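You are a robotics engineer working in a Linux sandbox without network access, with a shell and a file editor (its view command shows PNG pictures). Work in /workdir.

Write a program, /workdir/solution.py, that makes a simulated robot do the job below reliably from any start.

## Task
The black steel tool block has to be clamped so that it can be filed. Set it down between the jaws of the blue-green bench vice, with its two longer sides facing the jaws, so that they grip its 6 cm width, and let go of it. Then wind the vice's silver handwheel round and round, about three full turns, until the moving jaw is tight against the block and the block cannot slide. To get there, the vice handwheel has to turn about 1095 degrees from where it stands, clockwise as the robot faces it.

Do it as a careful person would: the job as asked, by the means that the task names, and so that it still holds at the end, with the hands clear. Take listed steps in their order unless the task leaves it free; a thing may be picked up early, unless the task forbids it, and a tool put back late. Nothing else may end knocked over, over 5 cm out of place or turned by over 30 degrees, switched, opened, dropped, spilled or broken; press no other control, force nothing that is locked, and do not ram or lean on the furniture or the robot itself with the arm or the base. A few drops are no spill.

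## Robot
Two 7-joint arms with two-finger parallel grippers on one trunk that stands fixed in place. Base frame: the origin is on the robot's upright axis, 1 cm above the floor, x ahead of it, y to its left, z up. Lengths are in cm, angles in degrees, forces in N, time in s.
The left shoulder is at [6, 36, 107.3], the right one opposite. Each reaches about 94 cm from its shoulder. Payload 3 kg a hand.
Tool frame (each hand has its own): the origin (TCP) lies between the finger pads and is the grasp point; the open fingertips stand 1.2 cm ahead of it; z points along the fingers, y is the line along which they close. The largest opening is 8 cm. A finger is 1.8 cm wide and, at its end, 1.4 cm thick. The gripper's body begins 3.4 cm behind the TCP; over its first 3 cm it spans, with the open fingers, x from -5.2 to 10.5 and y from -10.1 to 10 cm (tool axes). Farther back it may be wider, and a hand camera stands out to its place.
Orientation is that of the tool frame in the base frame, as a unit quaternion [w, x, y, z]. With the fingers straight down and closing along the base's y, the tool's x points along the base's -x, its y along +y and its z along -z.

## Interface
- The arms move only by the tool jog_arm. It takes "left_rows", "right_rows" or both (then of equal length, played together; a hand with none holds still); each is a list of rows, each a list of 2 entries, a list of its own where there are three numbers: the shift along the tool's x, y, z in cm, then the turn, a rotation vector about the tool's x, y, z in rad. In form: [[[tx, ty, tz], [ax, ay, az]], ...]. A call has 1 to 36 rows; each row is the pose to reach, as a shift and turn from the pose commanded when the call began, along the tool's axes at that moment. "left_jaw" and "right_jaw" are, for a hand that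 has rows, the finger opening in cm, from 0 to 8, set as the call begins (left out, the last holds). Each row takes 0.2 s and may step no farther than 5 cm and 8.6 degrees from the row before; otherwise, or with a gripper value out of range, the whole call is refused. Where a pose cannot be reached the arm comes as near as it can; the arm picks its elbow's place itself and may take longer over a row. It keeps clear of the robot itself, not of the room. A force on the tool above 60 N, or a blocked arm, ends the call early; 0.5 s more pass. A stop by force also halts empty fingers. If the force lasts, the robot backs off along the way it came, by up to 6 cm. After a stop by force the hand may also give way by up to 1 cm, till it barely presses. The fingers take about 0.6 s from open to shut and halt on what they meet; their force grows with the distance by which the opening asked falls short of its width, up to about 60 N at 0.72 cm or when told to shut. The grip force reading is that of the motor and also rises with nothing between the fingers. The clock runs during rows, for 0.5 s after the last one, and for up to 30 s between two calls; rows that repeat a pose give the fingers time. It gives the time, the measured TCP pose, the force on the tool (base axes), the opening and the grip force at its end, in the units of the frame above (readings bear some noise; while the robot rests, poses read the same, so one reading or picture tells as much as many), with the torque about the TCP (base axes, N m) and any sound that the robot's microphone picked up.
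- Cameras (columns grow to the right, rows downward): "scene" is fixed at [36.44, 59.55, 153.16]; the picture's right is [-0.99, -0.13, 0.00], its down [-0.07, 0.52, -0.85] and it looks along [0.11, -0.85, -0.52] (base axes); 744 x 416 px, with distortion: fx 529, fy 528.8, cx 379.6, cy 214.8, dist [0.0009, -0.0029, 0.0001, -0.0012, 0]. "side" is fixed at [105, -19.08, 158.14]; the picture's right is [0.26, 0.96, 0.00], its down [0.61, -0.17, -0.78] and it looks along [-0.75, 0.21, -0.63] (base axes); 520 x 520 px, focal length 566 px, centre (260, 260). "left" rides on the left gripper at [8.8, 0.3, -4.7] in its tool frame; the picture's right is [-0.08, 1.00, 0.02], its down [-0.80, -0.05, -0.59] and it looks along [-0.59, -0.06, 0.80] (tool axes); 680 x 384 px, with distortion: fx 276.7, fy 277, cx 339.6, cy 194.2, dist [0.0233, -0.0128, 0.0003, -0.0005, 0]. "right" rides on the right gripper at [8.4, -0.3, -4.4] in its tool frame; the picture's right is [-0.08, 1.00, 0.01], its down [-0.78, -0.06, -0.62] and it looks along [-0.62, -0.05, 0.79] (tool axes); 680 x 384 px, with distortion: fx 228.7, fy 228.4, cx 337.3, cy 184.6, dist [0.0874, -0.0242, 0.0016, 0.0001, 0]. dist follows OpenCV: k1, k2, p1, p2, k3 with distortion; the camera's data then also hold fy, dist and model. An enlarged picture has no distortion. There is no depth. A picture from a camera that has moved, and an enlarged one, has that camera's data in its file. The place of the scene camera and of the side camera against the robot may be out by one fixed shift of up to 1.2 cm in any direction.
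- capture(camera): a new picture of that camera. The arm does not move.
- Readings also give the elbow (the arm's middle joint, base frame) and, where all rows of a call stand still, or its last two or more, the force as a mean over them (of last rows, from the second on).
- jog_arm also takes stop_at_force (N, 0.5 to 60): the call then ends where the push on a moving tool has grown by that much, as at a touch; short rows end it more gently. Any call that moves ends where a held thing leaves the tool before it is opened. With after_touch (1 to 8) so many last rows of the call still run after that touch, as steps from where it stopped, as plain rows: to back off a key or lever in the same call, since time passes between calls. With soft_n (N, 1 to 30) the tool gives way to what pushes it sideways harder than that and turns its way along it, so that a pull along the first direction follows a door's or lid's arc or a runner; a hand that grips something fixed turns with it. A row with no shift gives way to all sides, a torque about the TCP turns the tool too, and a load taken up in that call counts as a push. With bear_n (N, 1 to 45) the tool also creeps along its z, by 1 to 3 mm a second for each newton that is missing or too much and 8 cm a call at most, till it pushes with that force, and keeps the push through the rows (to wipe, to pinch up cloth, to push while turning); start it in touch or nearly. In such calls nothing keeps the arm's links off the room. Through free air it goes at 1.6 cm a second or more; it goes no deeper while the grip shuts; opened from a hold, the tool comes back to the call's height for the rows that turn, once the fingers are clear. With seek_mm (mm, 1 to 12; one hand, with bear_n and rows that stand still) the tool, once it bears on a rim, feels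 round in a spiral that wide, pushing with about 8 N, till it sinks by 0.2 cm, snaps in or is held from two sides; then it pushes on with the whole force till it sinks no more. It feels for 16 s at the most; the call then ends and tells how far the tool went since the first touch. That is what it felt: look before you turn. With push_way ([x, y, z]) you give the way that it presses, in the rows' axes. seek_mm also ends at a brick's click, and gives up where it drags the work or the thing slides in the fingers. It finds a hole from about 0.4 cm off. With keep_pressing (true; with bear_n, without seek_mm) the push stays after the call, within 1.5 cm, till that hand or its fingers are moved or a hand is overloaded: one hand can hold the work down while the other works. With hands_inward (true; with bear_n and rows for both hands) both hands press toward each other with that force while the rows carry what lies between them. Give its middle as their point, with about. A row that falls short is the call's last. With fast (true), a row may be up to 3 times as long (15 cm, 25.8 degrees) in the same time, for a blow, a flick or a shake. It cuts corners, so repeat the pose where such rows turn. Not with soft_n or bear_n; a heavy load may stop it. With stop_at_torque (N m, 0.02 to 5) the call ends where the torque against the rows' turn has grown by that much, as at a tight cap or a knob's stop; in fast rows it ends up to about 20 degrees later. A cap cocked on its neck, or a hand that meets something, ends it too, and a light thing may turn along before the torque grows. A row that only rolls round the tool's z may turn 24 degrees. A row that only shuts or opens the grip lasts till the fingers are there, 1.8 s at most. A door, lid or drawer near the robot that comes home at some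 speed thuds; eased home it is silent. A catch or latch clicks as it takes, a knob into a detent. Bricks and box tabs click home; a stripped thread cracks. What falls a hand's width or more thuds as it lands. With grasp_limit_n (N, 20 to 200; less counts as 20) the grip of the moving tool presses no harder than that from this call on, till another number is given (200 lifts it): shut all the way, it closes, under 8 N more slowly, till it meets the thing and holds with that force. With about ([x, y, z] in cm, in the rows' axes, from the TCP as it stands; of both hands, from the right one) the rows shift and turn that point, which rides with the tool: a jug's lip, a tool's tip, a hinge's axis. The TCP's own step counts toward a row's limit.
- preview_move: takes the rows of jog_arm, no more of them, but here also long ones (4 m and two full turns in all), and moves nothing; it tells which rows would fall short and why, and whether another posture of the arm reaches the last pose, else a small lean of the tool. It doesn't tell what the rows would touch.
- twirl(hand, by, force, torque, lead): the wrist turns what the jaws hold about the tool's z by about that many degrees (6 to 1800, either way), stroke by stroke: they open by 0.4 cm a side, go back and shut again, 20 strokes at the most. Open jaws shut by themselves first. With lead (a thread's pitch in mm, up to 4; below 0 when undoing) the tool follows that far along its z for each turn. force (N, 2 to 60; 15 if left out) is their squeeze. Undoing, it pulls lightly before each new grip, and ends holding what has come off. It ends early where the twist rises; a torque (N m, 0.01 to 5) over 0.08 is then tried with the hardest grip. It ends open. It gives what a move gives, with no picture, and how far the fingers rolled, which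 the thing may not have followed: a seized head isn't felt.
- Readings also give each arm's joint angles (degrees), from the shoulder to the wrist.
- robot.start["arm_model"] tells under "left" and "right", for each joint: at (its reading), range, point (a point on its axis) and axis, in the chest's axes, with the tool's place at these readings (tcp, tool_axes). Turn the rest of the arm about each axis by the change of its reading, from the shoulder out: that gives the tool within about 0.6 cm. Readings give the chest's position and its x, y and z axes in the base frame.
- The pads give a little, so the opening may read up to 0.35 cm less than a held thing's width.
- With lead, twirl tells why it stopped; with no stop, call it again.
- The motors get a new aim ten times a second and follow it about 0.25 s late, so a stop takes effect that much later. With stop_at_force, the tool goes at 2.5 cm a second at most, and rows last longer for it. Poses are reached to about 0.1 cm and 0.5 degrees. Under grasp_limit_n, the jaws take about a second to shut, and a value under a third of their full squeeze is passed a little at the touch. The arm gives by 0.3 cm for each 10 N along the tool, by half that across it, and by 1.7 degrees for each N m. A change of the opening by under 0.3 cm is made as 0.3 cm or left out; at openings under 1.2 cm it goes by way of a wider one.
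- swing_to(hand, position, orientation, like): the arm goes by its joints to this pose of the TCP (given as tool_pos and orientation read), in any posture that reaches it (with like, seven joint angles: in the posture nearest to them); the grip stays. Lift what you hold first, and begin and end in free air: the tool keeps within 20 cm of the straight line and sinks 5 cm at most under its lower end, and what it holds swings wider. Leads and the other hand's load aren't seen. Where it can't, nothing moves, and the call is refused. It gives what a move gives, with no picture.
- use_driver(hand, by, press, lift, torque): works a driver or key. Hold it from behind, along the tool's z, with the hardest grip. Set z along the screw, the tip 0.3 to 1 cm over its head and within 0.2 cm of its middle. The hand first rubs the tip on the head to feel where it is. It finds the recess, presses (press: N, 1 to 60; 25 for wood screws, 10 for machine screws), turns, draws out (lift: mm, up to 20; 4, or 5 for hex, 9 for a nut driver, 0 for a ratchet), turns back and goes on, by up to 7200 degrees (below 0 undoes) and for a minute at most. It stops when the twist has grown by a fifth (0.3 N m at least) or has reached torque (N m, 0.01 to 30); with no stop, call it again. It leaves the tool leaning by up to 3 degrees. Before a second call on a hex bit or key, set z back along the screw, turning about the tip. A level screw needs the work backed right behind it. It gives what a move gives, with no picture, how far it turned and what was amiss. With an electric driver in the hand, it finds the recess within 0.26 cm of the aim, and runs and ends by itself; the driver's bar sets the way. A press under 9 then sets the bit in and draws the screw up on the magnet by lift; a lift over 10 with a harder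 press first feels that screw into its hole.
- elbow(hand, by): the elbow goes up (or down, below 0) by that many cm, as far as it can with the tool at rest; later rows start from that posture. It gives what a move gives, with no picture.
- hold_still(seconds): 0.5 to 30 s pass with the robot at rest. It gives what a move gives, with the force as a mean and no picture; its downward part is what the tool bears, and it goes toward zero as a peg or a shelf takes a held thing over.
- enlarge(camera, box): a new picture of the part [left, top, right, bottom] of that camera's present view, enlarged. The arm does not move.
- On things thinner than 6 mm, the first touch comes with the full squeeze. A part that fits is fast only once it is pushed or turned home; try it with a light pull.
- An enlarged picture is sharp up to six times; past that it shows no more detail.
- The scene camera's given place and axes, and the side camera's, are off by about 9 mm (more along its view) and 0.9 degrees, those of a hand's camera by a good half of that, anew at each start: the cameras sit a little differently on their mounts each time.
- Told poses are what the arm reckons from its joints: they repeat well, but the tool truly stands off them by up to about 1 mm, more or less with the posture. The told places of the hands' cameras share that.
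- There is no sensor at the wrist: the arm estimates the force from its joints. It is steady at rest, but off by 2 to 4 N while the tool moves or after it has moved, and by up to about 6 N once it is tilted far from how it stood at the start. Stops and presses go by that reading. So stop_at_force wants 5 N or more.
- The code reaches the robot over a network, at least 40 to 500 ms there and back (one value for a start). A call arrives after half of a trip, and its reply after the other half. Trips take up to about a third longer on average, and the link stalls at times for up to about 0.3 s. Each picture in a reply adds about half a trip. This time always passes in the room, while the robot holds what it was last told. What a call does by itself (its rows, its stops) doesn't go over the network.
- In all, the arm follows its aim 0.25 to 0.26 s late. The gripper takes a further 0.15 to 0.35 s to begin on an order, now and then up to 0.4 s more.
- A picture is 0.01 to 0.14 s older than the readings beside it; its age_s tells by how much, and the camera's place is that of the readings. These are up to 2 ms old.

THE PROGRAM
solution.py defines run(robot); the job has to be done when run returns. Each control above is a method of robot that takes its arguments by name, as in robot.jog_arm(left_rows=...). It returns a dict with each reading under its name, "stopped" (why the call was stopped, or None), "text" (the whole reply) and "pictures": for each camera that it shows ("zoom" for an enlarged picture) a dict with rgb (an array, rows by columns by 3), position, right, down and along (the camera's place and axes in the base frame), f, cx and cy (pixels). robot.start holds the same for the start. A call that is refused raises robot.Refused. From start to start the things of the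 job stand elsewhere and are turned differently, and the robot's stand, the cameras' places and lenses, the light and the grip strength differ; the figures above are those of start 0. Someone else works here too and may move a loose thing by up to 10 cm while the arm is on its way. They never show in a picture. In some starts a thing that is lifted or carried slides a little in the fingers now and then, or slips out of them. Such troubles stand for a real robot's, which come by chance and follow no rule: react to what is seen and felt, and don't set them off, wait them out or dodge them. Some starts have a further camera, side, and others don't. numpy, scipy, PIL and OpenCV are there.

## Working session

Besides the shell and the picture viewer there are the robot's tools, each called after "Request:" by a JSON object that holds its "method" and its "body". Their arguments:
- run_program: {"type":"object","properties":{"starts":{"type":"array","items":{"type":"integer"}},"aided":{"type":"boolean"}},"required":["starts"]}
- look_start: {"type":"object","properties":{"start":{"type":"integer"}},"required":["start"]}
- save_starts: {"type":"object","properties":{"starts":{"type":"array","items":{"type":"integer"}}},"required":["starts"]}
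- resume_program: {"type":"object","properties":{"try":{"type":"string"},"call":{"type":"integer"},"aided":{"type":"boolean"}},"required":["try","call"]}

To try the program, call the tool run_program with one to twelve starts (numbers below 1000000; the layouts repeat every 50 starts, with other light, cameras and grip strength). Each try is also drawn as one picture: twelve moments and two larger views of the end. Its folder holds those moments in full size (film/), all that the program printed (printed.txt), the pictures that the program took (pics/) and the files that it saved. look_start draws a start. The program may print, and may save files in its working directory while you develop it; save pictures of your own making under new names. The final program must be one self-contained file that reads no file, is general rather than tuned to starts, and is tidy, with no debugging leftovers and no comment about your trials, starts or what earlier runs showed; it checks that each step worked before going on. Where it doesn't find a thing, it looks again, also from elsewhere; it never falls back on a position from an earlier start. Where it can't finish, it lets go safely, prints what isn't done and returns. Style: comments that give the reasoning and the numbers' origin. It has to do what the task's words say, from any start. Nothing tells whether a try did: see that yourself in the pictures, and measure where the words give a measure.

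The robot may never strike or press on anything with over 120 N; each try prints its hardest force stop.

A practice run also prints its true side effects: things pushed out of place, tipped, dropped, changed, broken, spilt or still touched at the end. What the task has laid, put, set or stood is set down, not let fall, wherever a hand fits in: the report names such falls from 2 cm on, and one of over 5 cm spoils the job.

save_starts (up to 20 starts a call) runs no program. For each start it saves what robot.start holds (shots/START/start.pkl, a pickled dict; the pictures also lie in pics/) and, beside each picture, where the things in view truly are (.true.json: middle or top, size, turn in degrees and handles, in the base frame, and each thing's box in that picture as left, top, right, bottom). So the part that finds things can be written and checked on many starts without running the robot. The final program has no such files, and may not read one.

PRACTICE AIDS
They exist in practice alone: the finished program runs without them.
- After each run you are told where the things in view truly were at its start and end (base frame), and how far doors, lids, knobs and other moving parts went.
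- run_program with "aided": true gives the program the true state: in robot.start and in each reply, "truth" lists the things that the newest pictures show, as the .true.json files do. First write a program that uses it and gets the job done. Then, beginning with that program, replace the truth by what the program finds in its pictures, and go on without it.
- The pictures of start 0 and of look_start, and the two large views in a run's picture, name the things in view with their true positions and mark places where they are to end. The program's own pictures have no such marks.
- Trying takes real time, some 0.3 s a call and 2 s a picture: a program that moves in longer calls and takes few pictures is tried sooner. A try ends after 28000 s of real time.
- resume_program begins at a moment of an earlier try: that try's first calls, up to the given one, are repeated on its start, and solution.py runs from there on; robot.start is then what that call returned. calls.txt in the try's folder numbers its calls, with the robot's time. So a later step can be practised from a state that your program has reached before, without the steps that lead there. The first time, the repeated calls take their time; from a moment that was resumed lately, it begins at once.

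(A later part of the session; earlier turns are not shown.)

View /tmp/m_left.png

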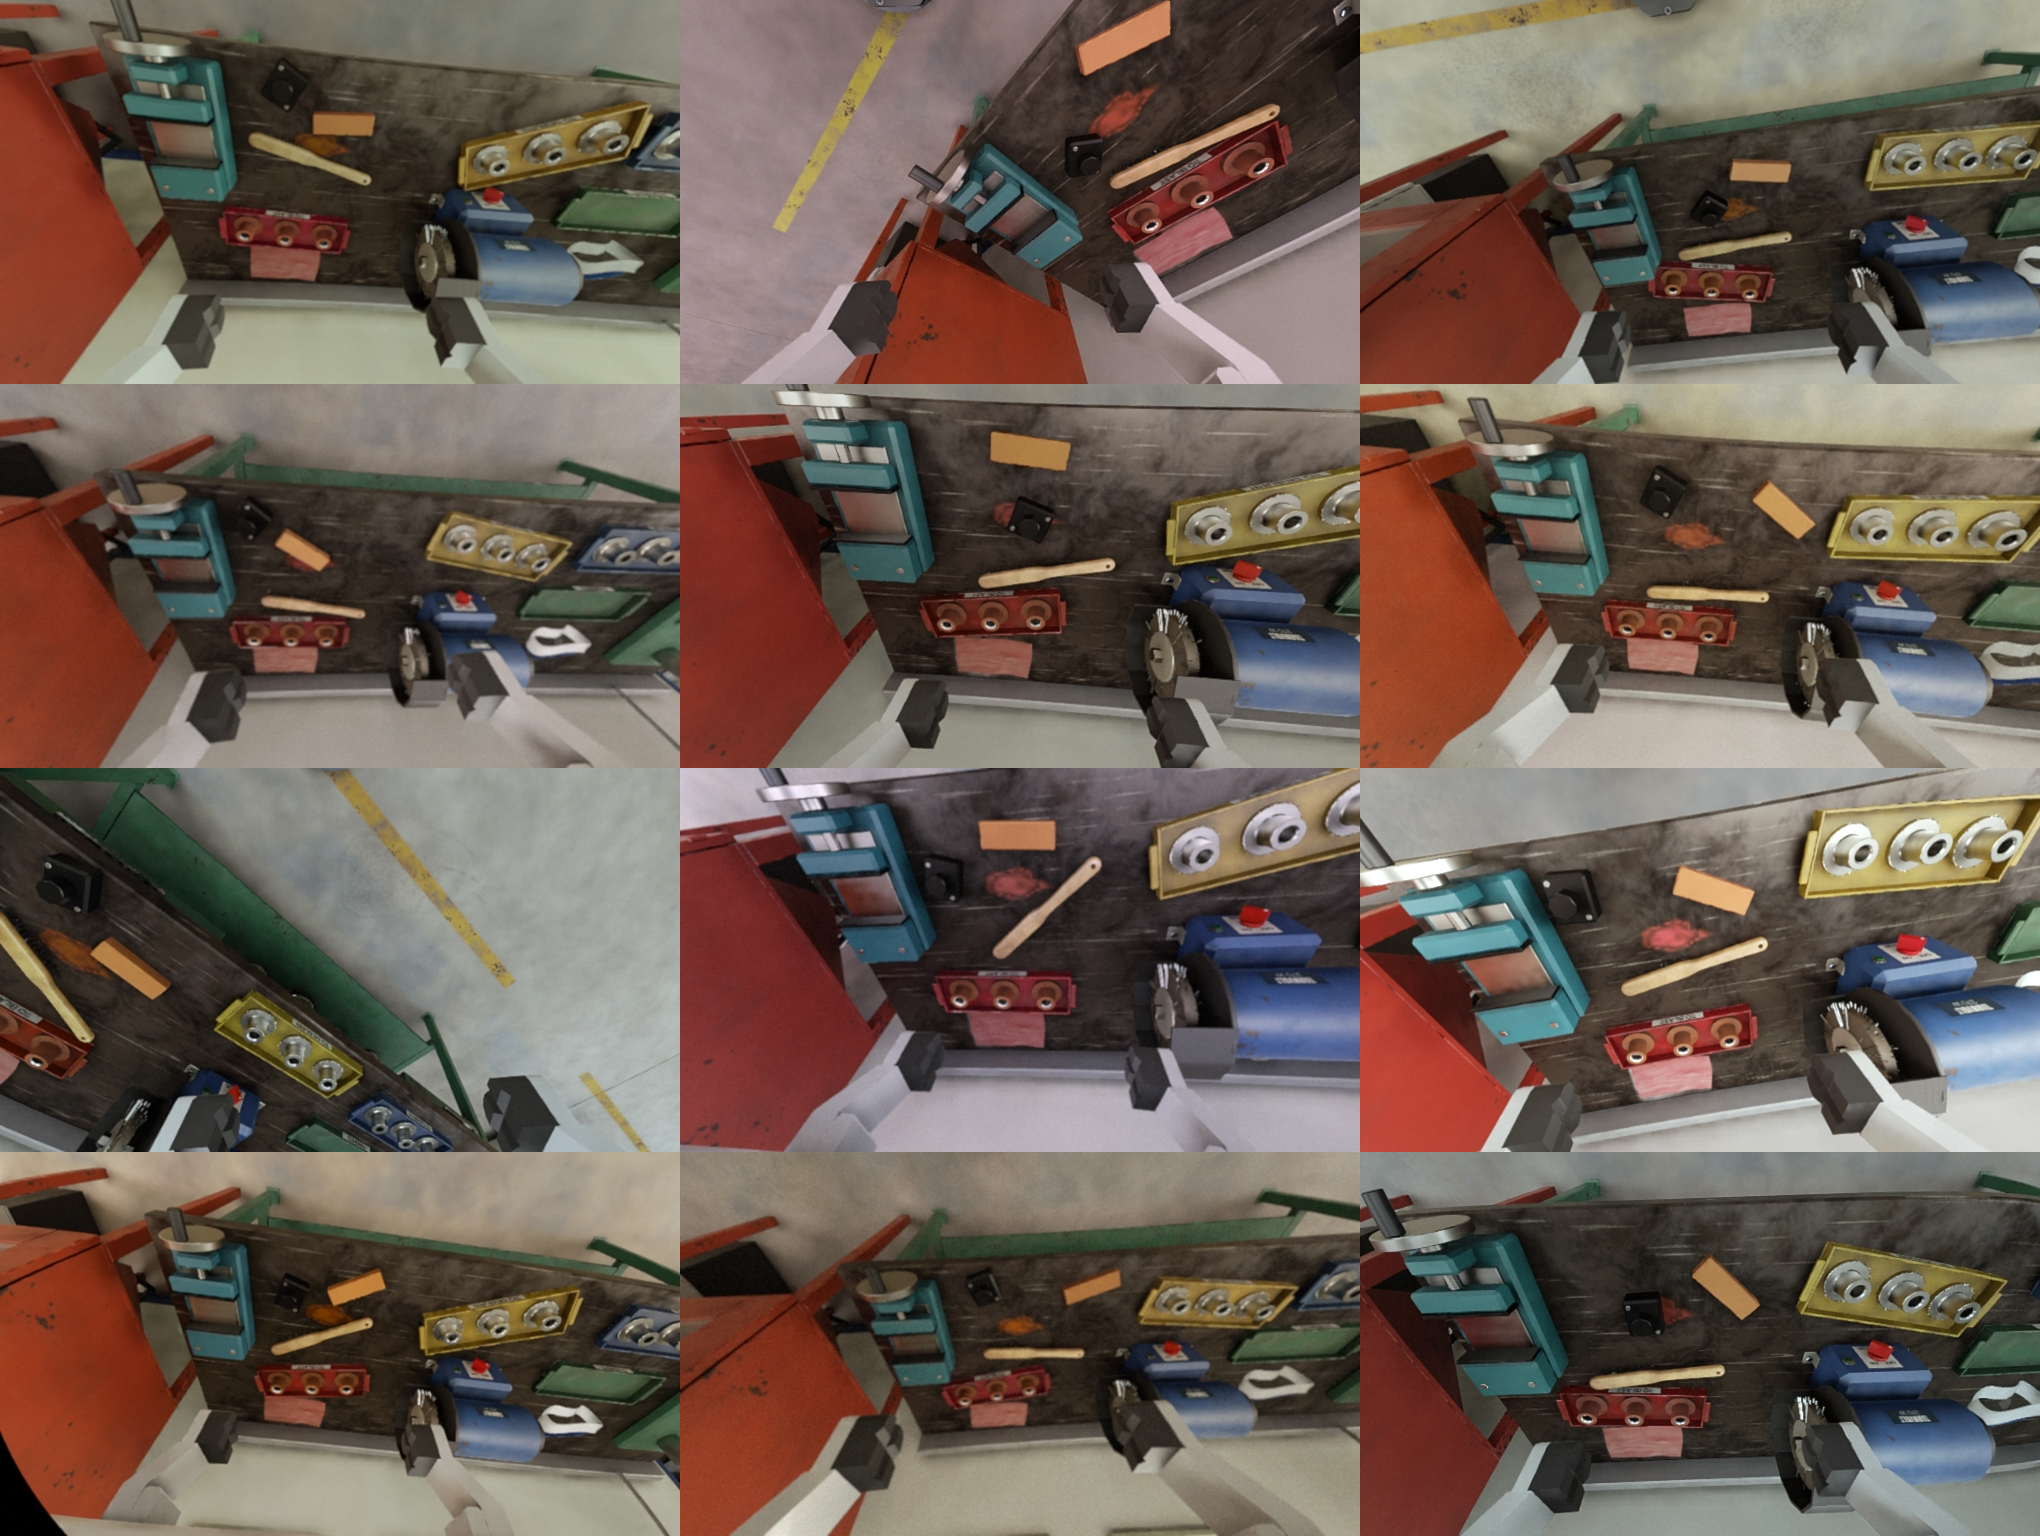

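View /tmp/m_scene.png

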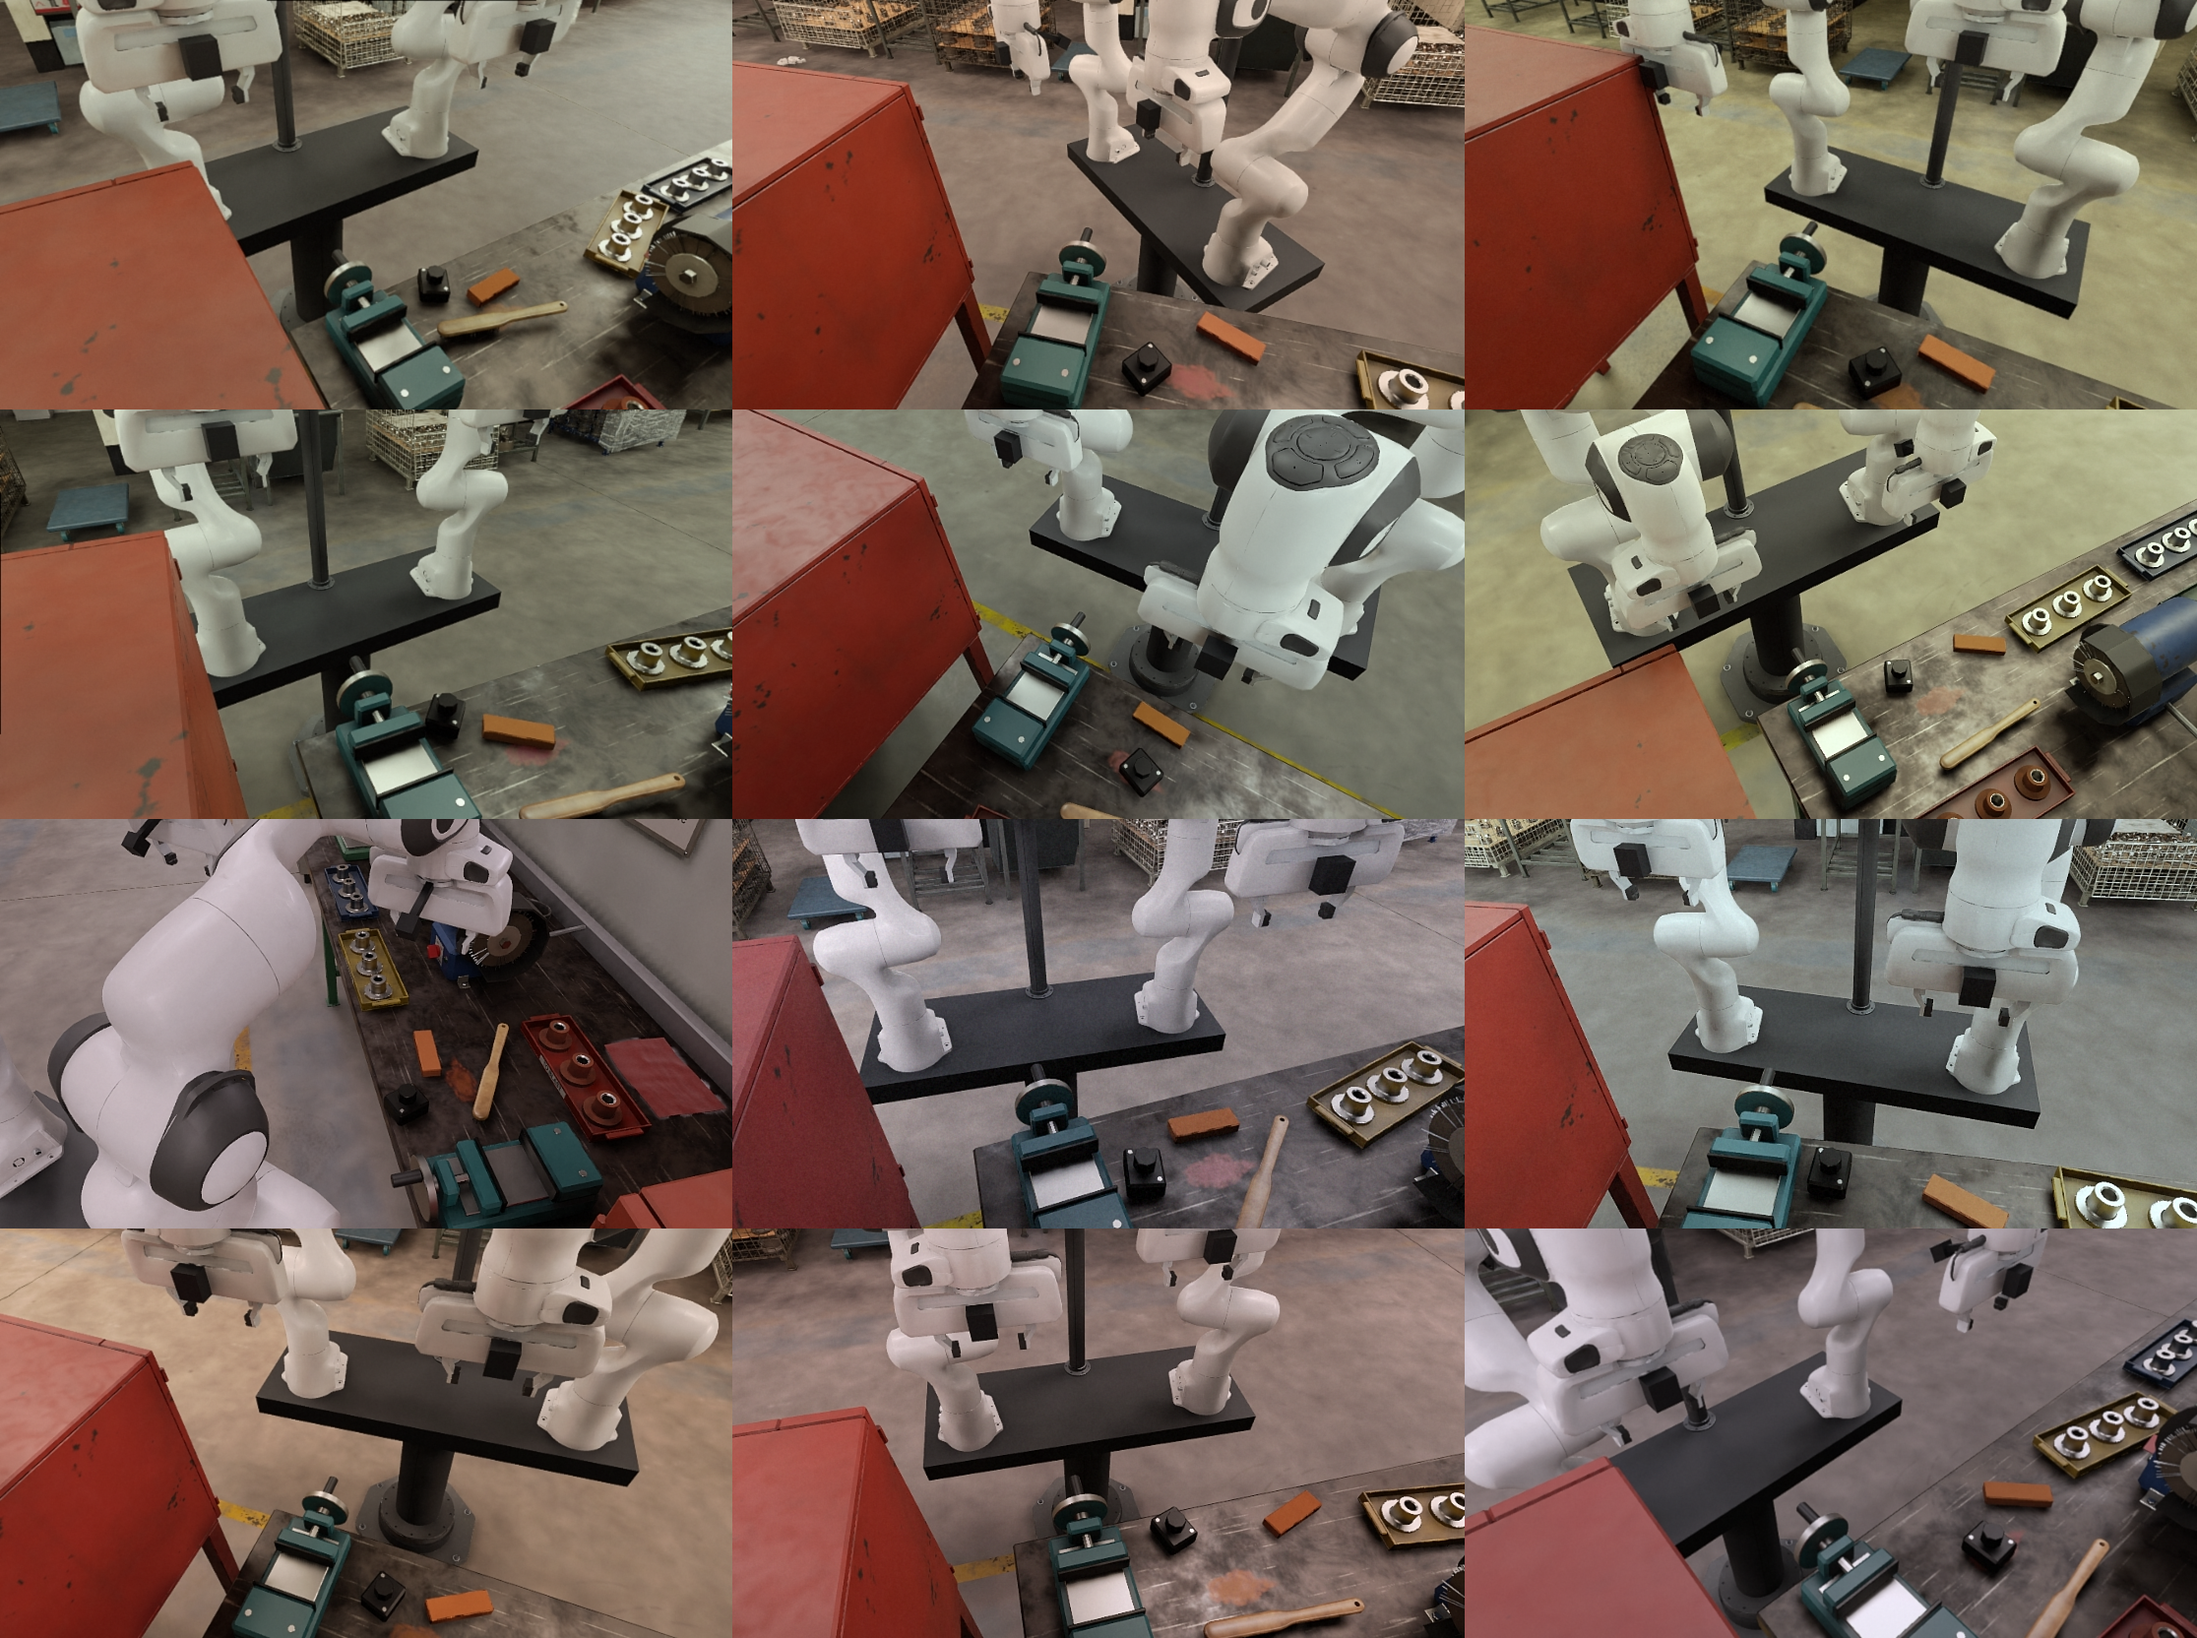

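```bash
cd /workdir; cat > tab.py <<'E'
import pickle,json,glob,numpy as np
def load(i):
    s=pickle.load(open(f'shots/{i}/start.pkl','rb'))
    T={}
    for f in glob.glob(f'shots/{i}/pics/*.true.json'):
        for t in json.load(open(f))['things']: T[t['name']]=t
    return s,T
if __name__=='__main__':
  for i in range(40):
    s,T=load(i)
    b=T['tool block'];j=T['vice jaws'];h=T['vice handwheel'];m=T.get('vice jaw',{})
    hd=np.array(h['handles'][0])-h['pivot'];ax=np.array(h['axis'])
    a=np.radians(j['yaw']+90);u=np.array([np.cos(a),np.sin(a),0]);v=np.array([-u[1],u[0],0])
    sc=j['size'][0]/10
    d=np.array(b['centre'])-j['top']
    dr=T.get('blast cabinet door')
    dd=np.array(dr['pivot'])-j['top'] if dr else np.zeros(3)
    print(i,'B',b['centre'],b['size'],int((b['yaw']-j['yaw']+90)%180-90),b['tilt'],'rel',round(d@u/sc,1),round(d@v/sc,1),'J',j['top'],j['size'],j['yaw']+90,'H',h['pivot'],round(hd@v,1),round(hd[2],1),m.get('now'),'door',round(dd@u/sc,1),round(dd@v/sc,1),len(s['pictures']))
  for i in range(40):
    s,T=load(i)
    print(i,np.round(s['left_tool_pos']),np.round(s['right_tool_pos']),s['left_orientation']==s['right_orientation']==[0,0,1,0],[ (np.round(p['position']).tolist(),p['f']) for c,p in s['pictures'].items() if c in('scene',)],[ (p['f']) for c,p in s['pictures'].items() if c not in('scene','side')])
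E
python3 tab.py
```

```text
0 B [67.1, 6.5, 90.2] [7.3, 6.2, 6.2] 58 0 rel 1.6 20.4 J [64.0, -14.5, 92.9] [10.4, 8.1] -4.0 H [50.7, -13.6, 94.7] 0.1 3.7 0.0 door -10.5 -23.1 4
1 B [54.0, -3.2, 80.6] [6.5, 5.5, 5.5] 58 0 rel -10.2 18.0 J [62.5, -20.2, 83.0] [9.2, 7.2] -3.0 H [50.6, -19.5, 84.6] 0.0 3.3 0.0 door -10.6 -23.2 4
2 B [50.5, 55.8, 93.0] [7.5, 6.4, 6.4] 50 0 rel 1.9 16.2 J [61.5, 42.3, 95.8] [10.7, 8.3] 46.0 H [52.0, 32.4, 97.6] -0.1 3.9 0.0 door 0.0 0.0 4
3 B [68.8, 17.1, 93.5] [7.4, 6.3, 6.3] 49 0 rel -0.4 20.3 J [71.5, -4.1, 96.2] [10.5, 8.2] 6.0 H [58.1, -5.7, 98.0] 0.0 3.8 0.0 door -10.3 -23.3 4
4 B [60.5, -7.7, 92.0] [7.3, 6.2, 6.2] 48 0 rel -9.7 13.2 J [68.8, -22.6, 94.7] [10.4, 8.1] -7.0 H [55.5, -21.0, 96.4] -0.1 3.8 None door -10.3 -23.2 4
5 B [66.9, 11.5, 83.7] [6.6, 5.6, 5.6] -20 0 rel 1.3 26.3 J [65.2, -13.2, 86.1] [9.4, 7.3] -1.0 H [53.1, -13.0, 87.7] -0.1 3.4 -0.0 door -10.3 -23.3 4
6 B [58.4, 3.3, 84.2] [6.6, 5.7, 5.7] 62 0 rel -7.4 19.6 J [64.8, -15.6, 86.7] [9.5, 7.4] -2.0 H [52.6, -15.1, 88.3] 0.0 3.4 0.0 door -10.7 -23.1 4
7 B [43.2, -42.6, 93.8] [7.5, 6.4, 6.4] -71 0 rel -11.7 20.3 J [35.0, -66.3, 96.6] [10.7, 8.4] -49.0 H [25.9, -55.8, 98.4] 0.0 3.9 -0.0 door 0.0 0.0 4
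8 B [64.6, 8.6, 91.8] [7.3, 6.3, 6.3] 74 0 rel -0.8 12.7 J [66.8, -4.4, 94.5] [10.4, 8.1] 6.0 H [53.4, -5.7, 96.3] -0.0 3.8 None door 0.0 0.0 4
9 B [55.6, 6.1, 94.5] [7.5, 6.4, 6.4] 86 0 rel -8.1 11.9 J [65.3, -5.8, 97.3] [10.7, 8.3] 5.0 H [51.6, -7.0, 99.1] 0.0 3.8 -0.0 door -10.5 -23.1 4
10 B [65.4, -1.3, 82.7] [6.5, 5.6, 5.6] 71 0 rel -3.8 16.1 J [67.9, -16.6, 85.2] [9.4, 7.3] -4.0 H [55.9, -15.8, 86.7] 0.0 3.4 0.0 door -10.4 -23.1 4
11 B [57.7, 6.2, 94.7] [7.5, 6.4, 6.4] -72 0 rel -10.5 16.9 J [69.6, -11.5, 97.5] [10.7, 8.3] 2.0 H [55.8, -11.9, 99.3] 0.0 3.9 -0.0 door 0.0 0.0 4
12 B [69.1, 11.2, 93.1] [7.4, 6.4, 6.4] -87 0 rel 0.9 23.1 J [66.9, -13.2, 95.8] [10.6, 8.3] -3.0 H [53.2, -12.4, 97.6] -0.0 3.8 0.0 door -10.6 -23.1 4
13 B [65.6, 15.6, 90.3] [7.2, 6.2, 6.2] 85 0 rel 0.4 21.7 J [66.7, -6.7, 92.9] [10.3, 8.0] 4.0 H [53.5, -7.7, 94.7] -0.0 3.7 -0.0 door -10.4 -23.2 4
14 B [70.4, 14.7, 85.0] [6.8, 5.8, 5.8] 56 0 rel -1.1 23.8 J [74.3, -8.1, 87.5] [9.7, 7.5] 7.0 H [61.9, -9.5, 89.1] 0.0 3.5 -0.0 door -10.6 -23.1 4
15 B [62.6, 12.0, 82.3] [6.6, 5.7, 5.7] -3 0 rel -5.9 14.1 J [69.7, -0.5, 84.8] [9.4, 7.4] 7.0 H [57.7, -2.0, 86.4] 0.0 3.4 -0.0 door -10.5 -23.3 4
16 B [75.2, 7.3, 89.3] [7.2, 6.1, 6.1] 20 0 rel 2.3 19.6 J [73.2, -12.7, 92.0] [10.2, 8.0] 1.0 H [60.0, -12.9, 93.7] -0.0 3.7 -0.0 door -10.5 -23.3 4
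17 B [54.8, 1.9, 81.9] [6.6, 5.6, 5.6] 30 0 rel -11.8 11.9 J [66.5, -8.7, 84.4] [9.4, 7.3] 3.0 H [54.4, -9.3, 86.0] -0.0 3.3 -0.0 door -10.5 -23.1 4
18 B [73.7, -8.6, 83.9] [6.7, 5.8, 5.8] -80 0 rel 2.2 12.8 J [70.7, -20.7, 86.4] [9.6, 7.5] -4.0 H [58.3, -19.7, 88.1] 0.0 3.4 -0.0 door -10.6 -23.2 4
19 B [67.6, -9.1, 82.8] [6.6, 5.7, 5.7] -90 0 rel -2.8 9.9 J [69.3, -18.7, 85.3] [9.5, 7.4] -6.0 H [57.2, -17.4, 86.9] -0.0 3.4 -0.0 door -10.5 -23.1 4
20 B [55.3, 2.8, 80.6] [6.5, 5.6, 5.6] 11 0 rel -12.4 12.7 J [68.0, -7.7, 83.0] [9.3, 7.2] 6.0 H [56.1, -8.9, 84.6] 0.0 3.3 -0.0 door -10.5 -23.0 4
21 B [62.7, 13.5, 82.9] [6.6, 5.6, 5.6] 85 0 rel -0.1 14.7 J [64.2, -0.2, 85.3] [9.4, 7.3] 6.0 H [52.2, -1.5, 86.9] 0.0 3.4 0.0 door -10.5 -23.2 4
22 B [59.5, 14.1, 89.9] [7.2, 6.2, 6.2] 81 0 rel -9.9 21.7 J [69.7, -8.2, 92.6] [10.3, 8.0] 0.0 H [56.4, -8.3, 94.4] 0.0 3.7 -0.0 door -10.3 -23.2 4
23 B [57.5, -5.6, 89.9] [7.2, 6.1, 6.1] -69 0 rel -6.1 17.0 J [61.6, -23.6, 92.5] [10.2, 8.0] -7.0 H [48.5, -22.1, 94.3] -0.1 3.7 0.0 door -10.4 -23.4 4
24 B [61.0, 5.8, 82.9] [6.7, 5.7, 5.7] 1 0 rel -8.3 13.6 J [70.4, -6.1, 85.4] [9.5, 7.4] 7.0 H [58.2, -7.5, 87.0] 0.0 3.4 0.0 door -10.7 -23.2 4
25 B [64.5, 4.9, 92.6] [7.4, 6.3, 6.3] -8 0 rel -6.7 17.8 J [72.3, -13.7, 95.3] [10.6, 8.2] 2.0 H [58.7, -14.1, 97.1] 0.1 3.8 -0.0 door -10.6 -23.0 4
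26 B [68.5, 8.1, 81.5] [6.5, 5.6, 5.6] -14 0 rel 0.3 16.0 J [68.5, -6.8, 83.9] [9.3, 7.2] 1.0 H [56.6, -7.0, 85.5] -0.0 3.3 None door -10.4 -23.3 4
27 B [62.4, 6.4, 85.1] [6.8, 5.8, 5.8] -71 0 rel -8.5 20.0 J [69.6, -13.4, 87.6] [9.7, 7.6] -3.0 H [57.1, -12.7, 89.2] -0.1 3.6 -0.0 door -10.4 -23.3 4
28 B [73.3, 11.3, 92.1] [7.3, 6.3, 6.3] -17 0 rel 2.2 21.6 J [69.8, -11.2, 94.9] [10.5, 8.2] -3.0 H [56.2, -10.5, 96.7] 0.0 3.7 -0.0 door -10.6 -23.3 4
29 B [55.3, 1.7, 82.6] [6.6, 5.6, 5.6] 74 0 rel -12.3 13.4 J [67.9, -9.8, 85.1] [9.4, 7.3] 5.0 H [55.9, -10.8, 86.7] 0.1 3.3 0.0 door -10.6 -23.2 4
30 B [58.6, 0.3, 82.7] [6.6, 5.6, 5.6] 76 0 rel -11.7 12.6 J [70.0, -11.2, 85.1] [9.4, 7.3] 2.0 H [57.9, -11.6, 86.7] -0.0 3.4 -0.0 door -10.4 -23.2 4
31 B [75.2, 17.1, 90.3] [7.2, 6.2, 6.2] -65 0 rel 2.0 23.9 J [74.0, -7.8, 93.0] [10.4, 8.1] 2.0 H [60.7, -8.4, 94.7] -0.0 3.8 0.0 door -10.2 -23.2 4
32 B [61.3, 1.7, 91.8] [7.2, 6.2, 6.2] -21 0 rel -10.2 21.7 J [69.8, -21.5, 94.5] [10.3, 8.1] -5.0 H [56.5, -20.2, 96.2] 0.0 3.7 -0.0 door -10.7 -23.3 4
33 B [56.4, 17.3, 90.2] [7.2, 6.2, 6.2] 83 0 rel -11.3 24.9 J [70.2, -7.2, 92.9] [10.3, 8.0] 5.0 H [57.0, -8.3, 94.7] -0.0 3.7 -0.0 door -10.6 -23.1 4
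34 B [63.6, 7.4, 84.8] [6.8, 5.8, 5.8] -60 0 rel -5.9 18.7 J [69.0, -10.8, 87.3] [9.7, 7.6] -1.0 H [56.5, -10.6, 88.9] 0.0 3.5 0.0 door -10.4 -23.2 4
35 B [69.8, 8.1, 90.6] [7.2, 6.2, 6.2] -47 0 rel -1.6 25.6 J [69.6, -18.3, 93.2] [10.3, 8.0] -4.0 H [56.3, -17.4, 95.0] 0.0 3.7 -0.0 door -10.5 -23.1 4
36 B [58.3, 2.1, 84.5] [6.7, 5.8, 5.8] -65 0 rel -9.7 10.7 J [67.8, -8.0, 87.0] [9.6, 7.5] 1.0 H [55.4, -8.2, 88.6] -0.0 3.5 0.0 door -10.6 -23.3 4
37 B [62.2, 2.1, 92.2] [7.4, 6.3, 6.3] 88 0 rel -4.3 11.7 J [67.2, -10.1, 94.9] [10.6, 8.2] 2.0 H [53.6, -10.6, 96.7] 0.0 3.8 -0.0 door -10.4 -23.1 4
38 B [67.3, 5.0, 82.2] [6.5, 5.6, 5.6] -79 0 rel -4.8 14.3 J [71.5, -8.4, 84.6] [9.3, 7.2] -1.0 H [59.5, -8.2, 86.2] 0.1 3.3 -0.0 door -10.6 -23.1 4
39 B [63.8, 24.9, 95.2] [7.5, 6.5, 6.5] 20 0 rel 0.3 27.2 J [65.0, -4.4, 98.0] [10.8, 8.4] 3.0 H [51.1, -5.2, 99.9] 0.0 3.8 -0.0 door 0.0 0.0 4
0 [ 56.  16. 132.] [ 52. -26. 127.] True [([36.0, 60.0, 153.0], 529.0)] [228.7, 276.7]
1 [ 53.   4. 120.] [ 43. -37. 121.] False [([93.0, -49.0, 146.0], 445.2)] [241.4, 249.6]
2 [ 38.  39. 128.] [ 48.   3. 128.] False [([76.0, 83.0, 163.0], 399.3)] [230.8, 234.6]
3 [ 45.  18. 136.] [ 60. -27. 129.] False [([105.0, 30.0, 159.0], 423.7)] [260.5, 248.1]
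4 [ 48.   9. 135.] [ 45. -37. 135.] True [([103.0, -47.0, 157.0], 463.4)] [283.5, 242.6]
5 [ 61.  14. 119.] [ 41. -27. 119.] False [([90.0, 13.0, 165.0], 414.1)] [279.1, 254.3]
6 [ 51.  12. 123.] [ 51. -31. 124.] False [([104.0, -40.0, 194.0], 585.5)] [256.0, 269.0]
7 [ 41.  -0. 136.] [ 43. -45. 134.] False [([-17.0, -66.0, 174.0], 504.0)] [250.0, 292.6]
8 [ 58.  28. 132.] [ 44. -20. 136.] True [([108.0, -8.0, 159.0], 466.4)] [257.0, 260.6]
9 [ 53.  23. 128.] [ 44. -21. 136.] False [([103.0, 16.0, 164.0], 479.0)] [219.6, 238.9]
10 [ 51.   8. 122.] [ 50. -30. 126.] False [([97.0, 3.0, 160.0], 452.6)] [240.5, 246.5]
11 [ 40.  10. 139.] [ 47. -23. 137.] False [([98.0, -18.0, 174.0], 457.8)] [224.4, 229.8]
12 [ 53.  20. 128.] [ 40. -28. 127.] False [([89.0, -43.0, 166.0], 500.6)] [268.1, 262.0]
13 [ 46.  17. 130.] [ 56. -27. 133.] False [([100.0, 7.0, 168.0], 419.0)] [246.0, 219.6]
14 [ 56.  20. 125.] [ 50. -22. 126.] True [([98.0, 19.0, 166.0], 429.0)] [283.9, 255.7]
15 [ 61.  22. 122.] [ 55. -17. 117.] False [([107.0, 10.0, 152.0], 476.8)] [249.6, 257.8]
16 [ 56.  12. 128.] [ 46. -27. 129.] True [([107.0, 25.0, 155.0], 430.4)] [248.0, 256.4]
17 [ 66.  19. 121.] [ 45. -30. 122.] False [([99.0, -38.0, 152.0], 478.4)] [285.8, 267.2]
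18 [ 48.   6. 128.] [ 51. -36. 118.] True [([101.0, -51.0, 149.0], 422.0)] [217.9, 234.3]
19 [ 60.  11. 116.] [ 43. -40. 117.] False [([98.0, -12.0, 161.0], 442.6)] [227.3, 264.3]
20 [ 66.  18. 117.] [ 52. -23. 123.] False [([104.0, -28.0, 146.0], 526.1)] [236.6, 231.2]
21 [ 56.  28. 124.] [ 45. -18. 116.] False [([101.0, -8.0, 152.0], 464.6)] [284.6, 264.6]
22 [ 51.  21. 126.] [ 51. -19. 129.] True [([112.0, 16.0, 155.0], 513.0)] [265.8, 288.2]
23 [ 41.   0. 132.] [ 52. -39. 132.] False [([102.0, -23.0, 157.0], 471.6)] [239.2, 261.6]
24 [ 53.  19. 119.] [ 48. -26. 126.] False [([104.0, 6.0, 156.0], 462.7)] [232.3, 262.7]
25 [ 47.  13. 136.] [ 49. -28. 128.] False [([117.0, -9.0, 156.0], 480.0)] [241.9, 228.3]
26 [ 63.  18. 125.] [ 57. -34. 122.] False [([100.0, -5.0, 163.0], 450.7)] [277.5, 260.7]
27 [ 56.  11. 118.] [ 45. -33. 127.] False [([105.0, -1.0, 156.0], 485.0)] [265.4, 254.7]
28 [ 60.  17. 129.] [ 52. -30. 135.] False [([113.0, -28.0, 156.0], 476.9)] [280.5, 246.9]
29 [ 64.  23. 126.] [ 46. -31. 119.] True [([107.0, -16.0, 159.0], 503.3)] [273.7, 248.5]
30 [ 64.  13. 118.] [ 43. -23. 122.] True [([107.0, -12.0, 153.0], 462.5)] [261.0, 248.0]
31 [ 44.  20. 132.] [ 54. -21. 128.] False [([94.0, 51.0, 154.0], 425.8)] [216.4, 265.8]
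32 [ 48.   3. 131.] [ 49. -44. 134.] False [([105.0, -19.0, 166.0], 456.7)] [247.6, 281.4]
33 [ 51.  17. 124.] [ 49. -27. 124.] False [([110.0, 19.0, 152.0], 489.6)] [223.4, 236.6]
34 [ 65.  26. 125.] [ 62. -32. 128.] True [([110.0, 6.0, 160.0], 490.3)] [272.7, 226.1]
35 [ 47.  13. 133.] [ 52. -32. 127.] True [([119.0, 27.0, 193.0], 562.6)] [246.3, 260.2]
36 [ 56.  22. 123.] [ 55. -30. 123.] True [([105.0, -15.0, 155.0], 470.8)] [227.6, 243.5]
37 [ 48.   8. 134.] [ 50. -27. 128.] False [([110.0, -12.0, 154.0], 481.8)] [219.5, 269.6]
38 [ 56.  15. 124.] [ 49. -29. 115.] True [([107.0, -38.0, 142.0], 465.2)] [241.6, 271.9]
39 [ 57.  31. 133.] [ 45. -17. 139.] False [([100.0, 14.0, 173.0], 438.5)] [259.4, 242.3]
```

```bash
cd /workdir; mkdir -p dev; cat > dev/base.py <<'E'
import numpy as np, cv2, pickle
from scipy.spatial.transform import Rotation as Rot
UP=np.array([0,0,1.])
def q2R(q): return Rot.from_quat([q[1],q[2],q[3],q[0]]).as_matrix()
def R2q(R):
    q=Rot.from_matrix(R).as_quat(); return [float(q[3]),float(q[0]),float(q[1]),float(q[2])]
def Rz(d): return Rot.from_euler('z',d,degrees=True).as_matrix()
def Ry(d): return Rot.from_euler('y',d,degrees=True).as_matrix()
def Rx(d): return Rot.from_euler('x',d,degrees=True).as_matrix()
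DOWN=np.diag([-1.,1,-1])
class Arm:
    def __init__(s,robot,h):
        s.r=robot;s.h=h;s.last=robot.start
        s.p,s.R=s.meas()
    def meas(s): return np.array(s.last[s.h+'_tool_pos']),q2R(s.last[s.h+'_orientation'])
    def rows(s,poses):
        return [[(s.R.T@(p-s.p)).tolist(),Rot.from_matrix(s.R.T@R).as_rotvec().tolist()] for p,R in poses]
    def play(s,poses,jaw=None,**kw):
        for i in range(0,len(poses),36):
            ch=poses[i:i+36]
            a={s.h+'_rows':s.rows(ch)}
            if jaw is not None:a[s.h+'_jaw']=jaw
            s.last=s.r.jog_arm(**a,**kw)
            if s.last['stopped']:
                print('STOP',s.last['stopped']); s.p,s.R=s.meas(); return s.last
            s.p,s.R=ch[-1]
        return s.last
    def line(s,p,R=None,step=4,ang=8):
        R=s.R if R is None else R;p=np.array(p,float)
        rv=Rot.from_matrix(s.R.T@R).as_rotvec()
        n=int(max(1,np.ceil(np.linalg.norm(p-s.p)/step),np.ceil(np.degrees(np.linalg.norm(rv))/ang)))
        return [(s.p+(p-s.p)*k/n,s.R@Rot.from_rotvec(rv*k/n).as_matrix()) for k in range(1,n+1)]
    def go(s,p,R=None,step=4,ang=8,hold=0,**kw):
        l=s.line(p,R,step,ang)
        return s.play(l+l[-1:]*hold,**kw)
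    def show(s,tag=''):
        l=s.last;h=s.h
        p,R=s.meas()
        print(tag,'t',l['t'],'pos',l[h+'_tool_pos'],'err',np.round(p-s.p,2),round(np.degrees(Rot.from_matrix(R.T@s.R).magnitude()),1),'F',l[h+'_force'],'M',l[h+'_moment'],'w',l[h+'_gripper_width'],l[h+'_gripper_force'],'q',l[h+'_joint angles'])
def truth(r): return {t['name']:t for t in r['truth']}
E
cat dev/base.py > solution.py; cat >> solution.py <<'E'
def run(robot):
    print(robot.start['truth'])
    T=truth(robot.start)
    j=T['vice jaws'];s=j['size'][0]/10;yaw=j['yaw']+90;J=np.array(j['top']);V=Rz(yaw)
    B=np.array(T['tool block']['centre'])
    a=Arm(robot,'left');out=[]
    def snap():
        a.show()
        print(list(a.last.get('pictures',{})))
        r=robot.capture(camera='left');out.append(r)
    a.go(J+V@[0,0,22],V@Ry(25)@DOWN);print(a.last['text']);snap();print(out[-1]['text'])
    a.go(J+V@[-14,0,14],V@Ry(25)@DOWN);snap()
    a.go(J+V@[-22,0,10],V@Ry(-20)@DOWN);snap()
    a.go(J+V@[-14,12,14],V@Rz(-90)@Ry(-15)@DOWN);snap()
    a.go(J+V@[0,12,14],V@Rz(-90)@Ry(-15)@DOWN);snap()
    a.go(B+[0,0,12],Ry(20)@DOWN);snap()
    r=robot.enlarge(camera='left',box=[220,60,460,300]);out.append(r);print(r['text'])
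    a.go(B+[-6,0,7],DOWN);snap()
    r=robot.enlarge(camera='left',box=[220,60,460,300]);out.append(r)
    r=robot.enlarge(camera='scene',box=[180,200,410,416]);out.append(r)
    r=robot.preview_move(left_rows=[[[0,0,-10],[0,0,0]],[[-70,0,-10],[0,0,0]]]);print(r)
    pickle.dump(out,open('views.pkl','wb'))
E
```

```text
(no output)
```

Request:
{"method": "run_program", "body": {"starts": [0], "aided": true}}

```text
start 0: the program ran to its end; ended at 20 s after 18 calls; force stops 0; side effects: none; picture: runs/003_start0/film.png
truly, at the start (base frame, cm): tool block middle [67.1, 6.5, 90.2], turned -36.0 degrees; vice jaws top [64.0, -14.5, 92.9], turned -94.0 degrees; vice handwheel middle [48.3, -13.4, 95.1], turned to 0.0 degrees (shut 0.0, open 360.0); vice jaw middle [58.0, -14.1, 94.7], slid to 0.0 (shut -1.6, open 2.6); blast cabinet door middle [50.3, -63.7, 110.4], turned to 0.0 degrees (shut 0.0, open 110.0)
truly, at the end (base frame, cm): tool block middle [67.1, 6.5, 90.2], turned -36.0 degrees; vice jaws top [64.0, -14.5, 92.9], turned -94.0 degrees; vice handwheel middle [48.3, -13.4, 95.1], turned to 0.0 degrees (shut 0.0, open 360.0); oilstone middle [59.8, 29.0, 88.3], turned -41.0 degrees; wire brush middle [77.9, 14.3, 89.2], turned -73.0 degrees; burred hub middle [62.2, 45.1, 89.9], turned 116.0 degrees; wire wheel brush middle [86.6, 35.8, 103.7], turned to 0.0 degrees (shut 0.0, open 360.0); vice jaw middle [58.0, -14.1, 94.7], slid to 0.0 (shut -1.6, open 2.6); rusty hub middle [93.2, 14.6, 89.9], turned 177.0 degrees; wire wheel motor switch middle [77.2, 51.0, 92.3], turned to 0.0 degrees (shut 0.0, open 90.0); rusty hub middle [92.5, 4.2, 89.9], turned 57.0 degrees; to deburr tray middle [63.4, 55.4, 88.4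], turned -93.0 degrees; to blast tray middle [92.7, 4.2, 88.4], turned -94.0 degrees; blast cabinet door middle [50.3, -63.7, 110.4], turned to 0.0 degrees (shut 0.0, open 110.0); rusty hub middle [91.4, -6.1, 89.9], turned -178.0 degrees
truly, parts that move: vice handwheel turns from 0 (shut) to 360 (open) degrees: 0 at the start, 0 to 0 on the way, 0 at the end; vice jaw slides from -16 (shut) to 26 (open) mm: 0 at the start, 0 to 0 on the way, 0 at the end; blast cabinet door turns from 0 (shut) to 110 (open) degrees: 0 at the start, 0 to 0 on the way, 0 at the end; wire wheel brush turns from 0 (shut) to 360 (open) degrees: 0 at the start, 0 to 0 on the way, 0 at the end; wire wheel motor switch turns from 0 (shut) to 90 (open) degrees: 0 at the start, 0 to 0 on the way, 0 at the end
.0 degrees; no clear posture reaches the last pose from here)', 'left hand would fall short': 'row 2 (row 2: the arm is stretched; short by 45.8 cm and 0.0 degrees; no clear posture reaches the last pose from here)', 'truth': [{'name': 'tool block', 'centre': [67.1, 6.5, 90.2], 'size': [7.3, 6.2, 6.2], 'yaw': -36.0, 'tilt': 0, 'foot_top_z': [87.1, 93.3]}, {'name': 'vice jaws', 'top': [64.0, -14.5, 92.9], 'size': [10.4, 8.1], 'yaw': -94.0}, {'name': 'vice handwheel', 'centre': [48.3, -13.4, 95.1], 'handles': [[45.0, -13.1, 98.4]], 'moves': 'turns', 'axis': [1.0, -0.07, 0.0], 'pivot': [50.7, -13.6, 94.7], 'now': 0.0, 'shut_open': [0.0, 360.0]}, {'name': 'oilstone', 'centre': [59.8, 29.0, 88.3], 'size': [12.4, 4.1, 2.3], 'yaw': -41.0, 'tilt': 0, 'foot_top_z': [87.1, 89.4]}, {'name': 'wire brush', 'centre': [77.9, 14.3, 89.2], 'size': [27.5, 3.1, 4.2], 'yaw': -73.0, 'tilt': 0, 'foot_top_z': [87.1, 91.3], 'handles': [[75.6, 21.8, 90.5]]}, {'name': 'burred hub', 'centre': [62.2, 45.1, 89.9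], 'size': [7.3, 7.3, 4.7], 'yaw': 116.0, 'tilt': 0, 'foot_top_z': [87.5, 92.2]}, {'name': 'wire wheel brush', 'centre': [86.6, 35.8, 103.7], 'moves': 'turns', 'axis': [-0.07, -1.0, 0.0], 'pivot': [86.6, 35.8, 103.7], 'now': 0.0, 'shut_open': [0.0, 360.0]}, {'name': 'vice jaw', 'centre': [58.0, -14.1, 94.7], 'moves': 'slides', 'axis': [1.0, -0.07, 0.0], 'now': 0.0, 'shut_open': [-1.6, 2.6]}, {'name': 'rusty hub', 'centre': [93.2, 14.6, 89.9], 'size': [7.3, 7.3, 4.7], 'yaw': 177.0, 'tilt': 0, 'foot_top_z': [87.5, 92.2]}, {'name': 'wire wheel motor switch', 'centre': [77.2, 51.0, 92.3], 'handles': [[76.4, 51.1, 92.3]], 'moves': 'turns', 'axis': [1.0, -0.07, 0.0], 'pivot': [78.3, 51.0, 92.3], 'now': 0.0, 'shut_open': [0.0, 90.0]}, {'name': 'rusty hub', 'centre': [92.5, 4.2, 89.9], 'size': [7.3, 7.3, 4.7], 'yaw': 57.0, 'tilt': 0, 'foot_top_z': [87.5, 92.2]}, {'name': 'to deburr tray', 'centre': [63.4, 55.4, 88.4], 'size': [34.6, 11.9, 2.6], 'yaw': -93.0, 'tilt': 0, 'foot_top_z': [87.1, 89.7]}, {'name': 'to blast tray', 'centre': [92.7, 4.2, 88.4], 'size': [34.6, 11.9, 2.6], 'yaw': -94.0, 'tilt': 0, 'foot_top_z': [87.1, 89.7]}, {'name': 'blast cabinet door', 'centre': [50.3, -63.7, 110.4], 'handles': [[43.7, -85.0, 110.4]], 'moves': 'turns', 'axis': [0.0, 0.0, -1.0], 'pivot': [51.4, -37.7, 87.3], 'now': 0.0, 'shut_open': [0.0, 110.0]}, {'name': 'rusty hub', 'centre': [91.4, -6.1, 89.9], 'size': [7.3, 7.3, 4.7], 'yaw': -178.0, 'tilt': 0, 'foot_top_z': [87.5, 92.2]}], 'pictures': {}}
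```

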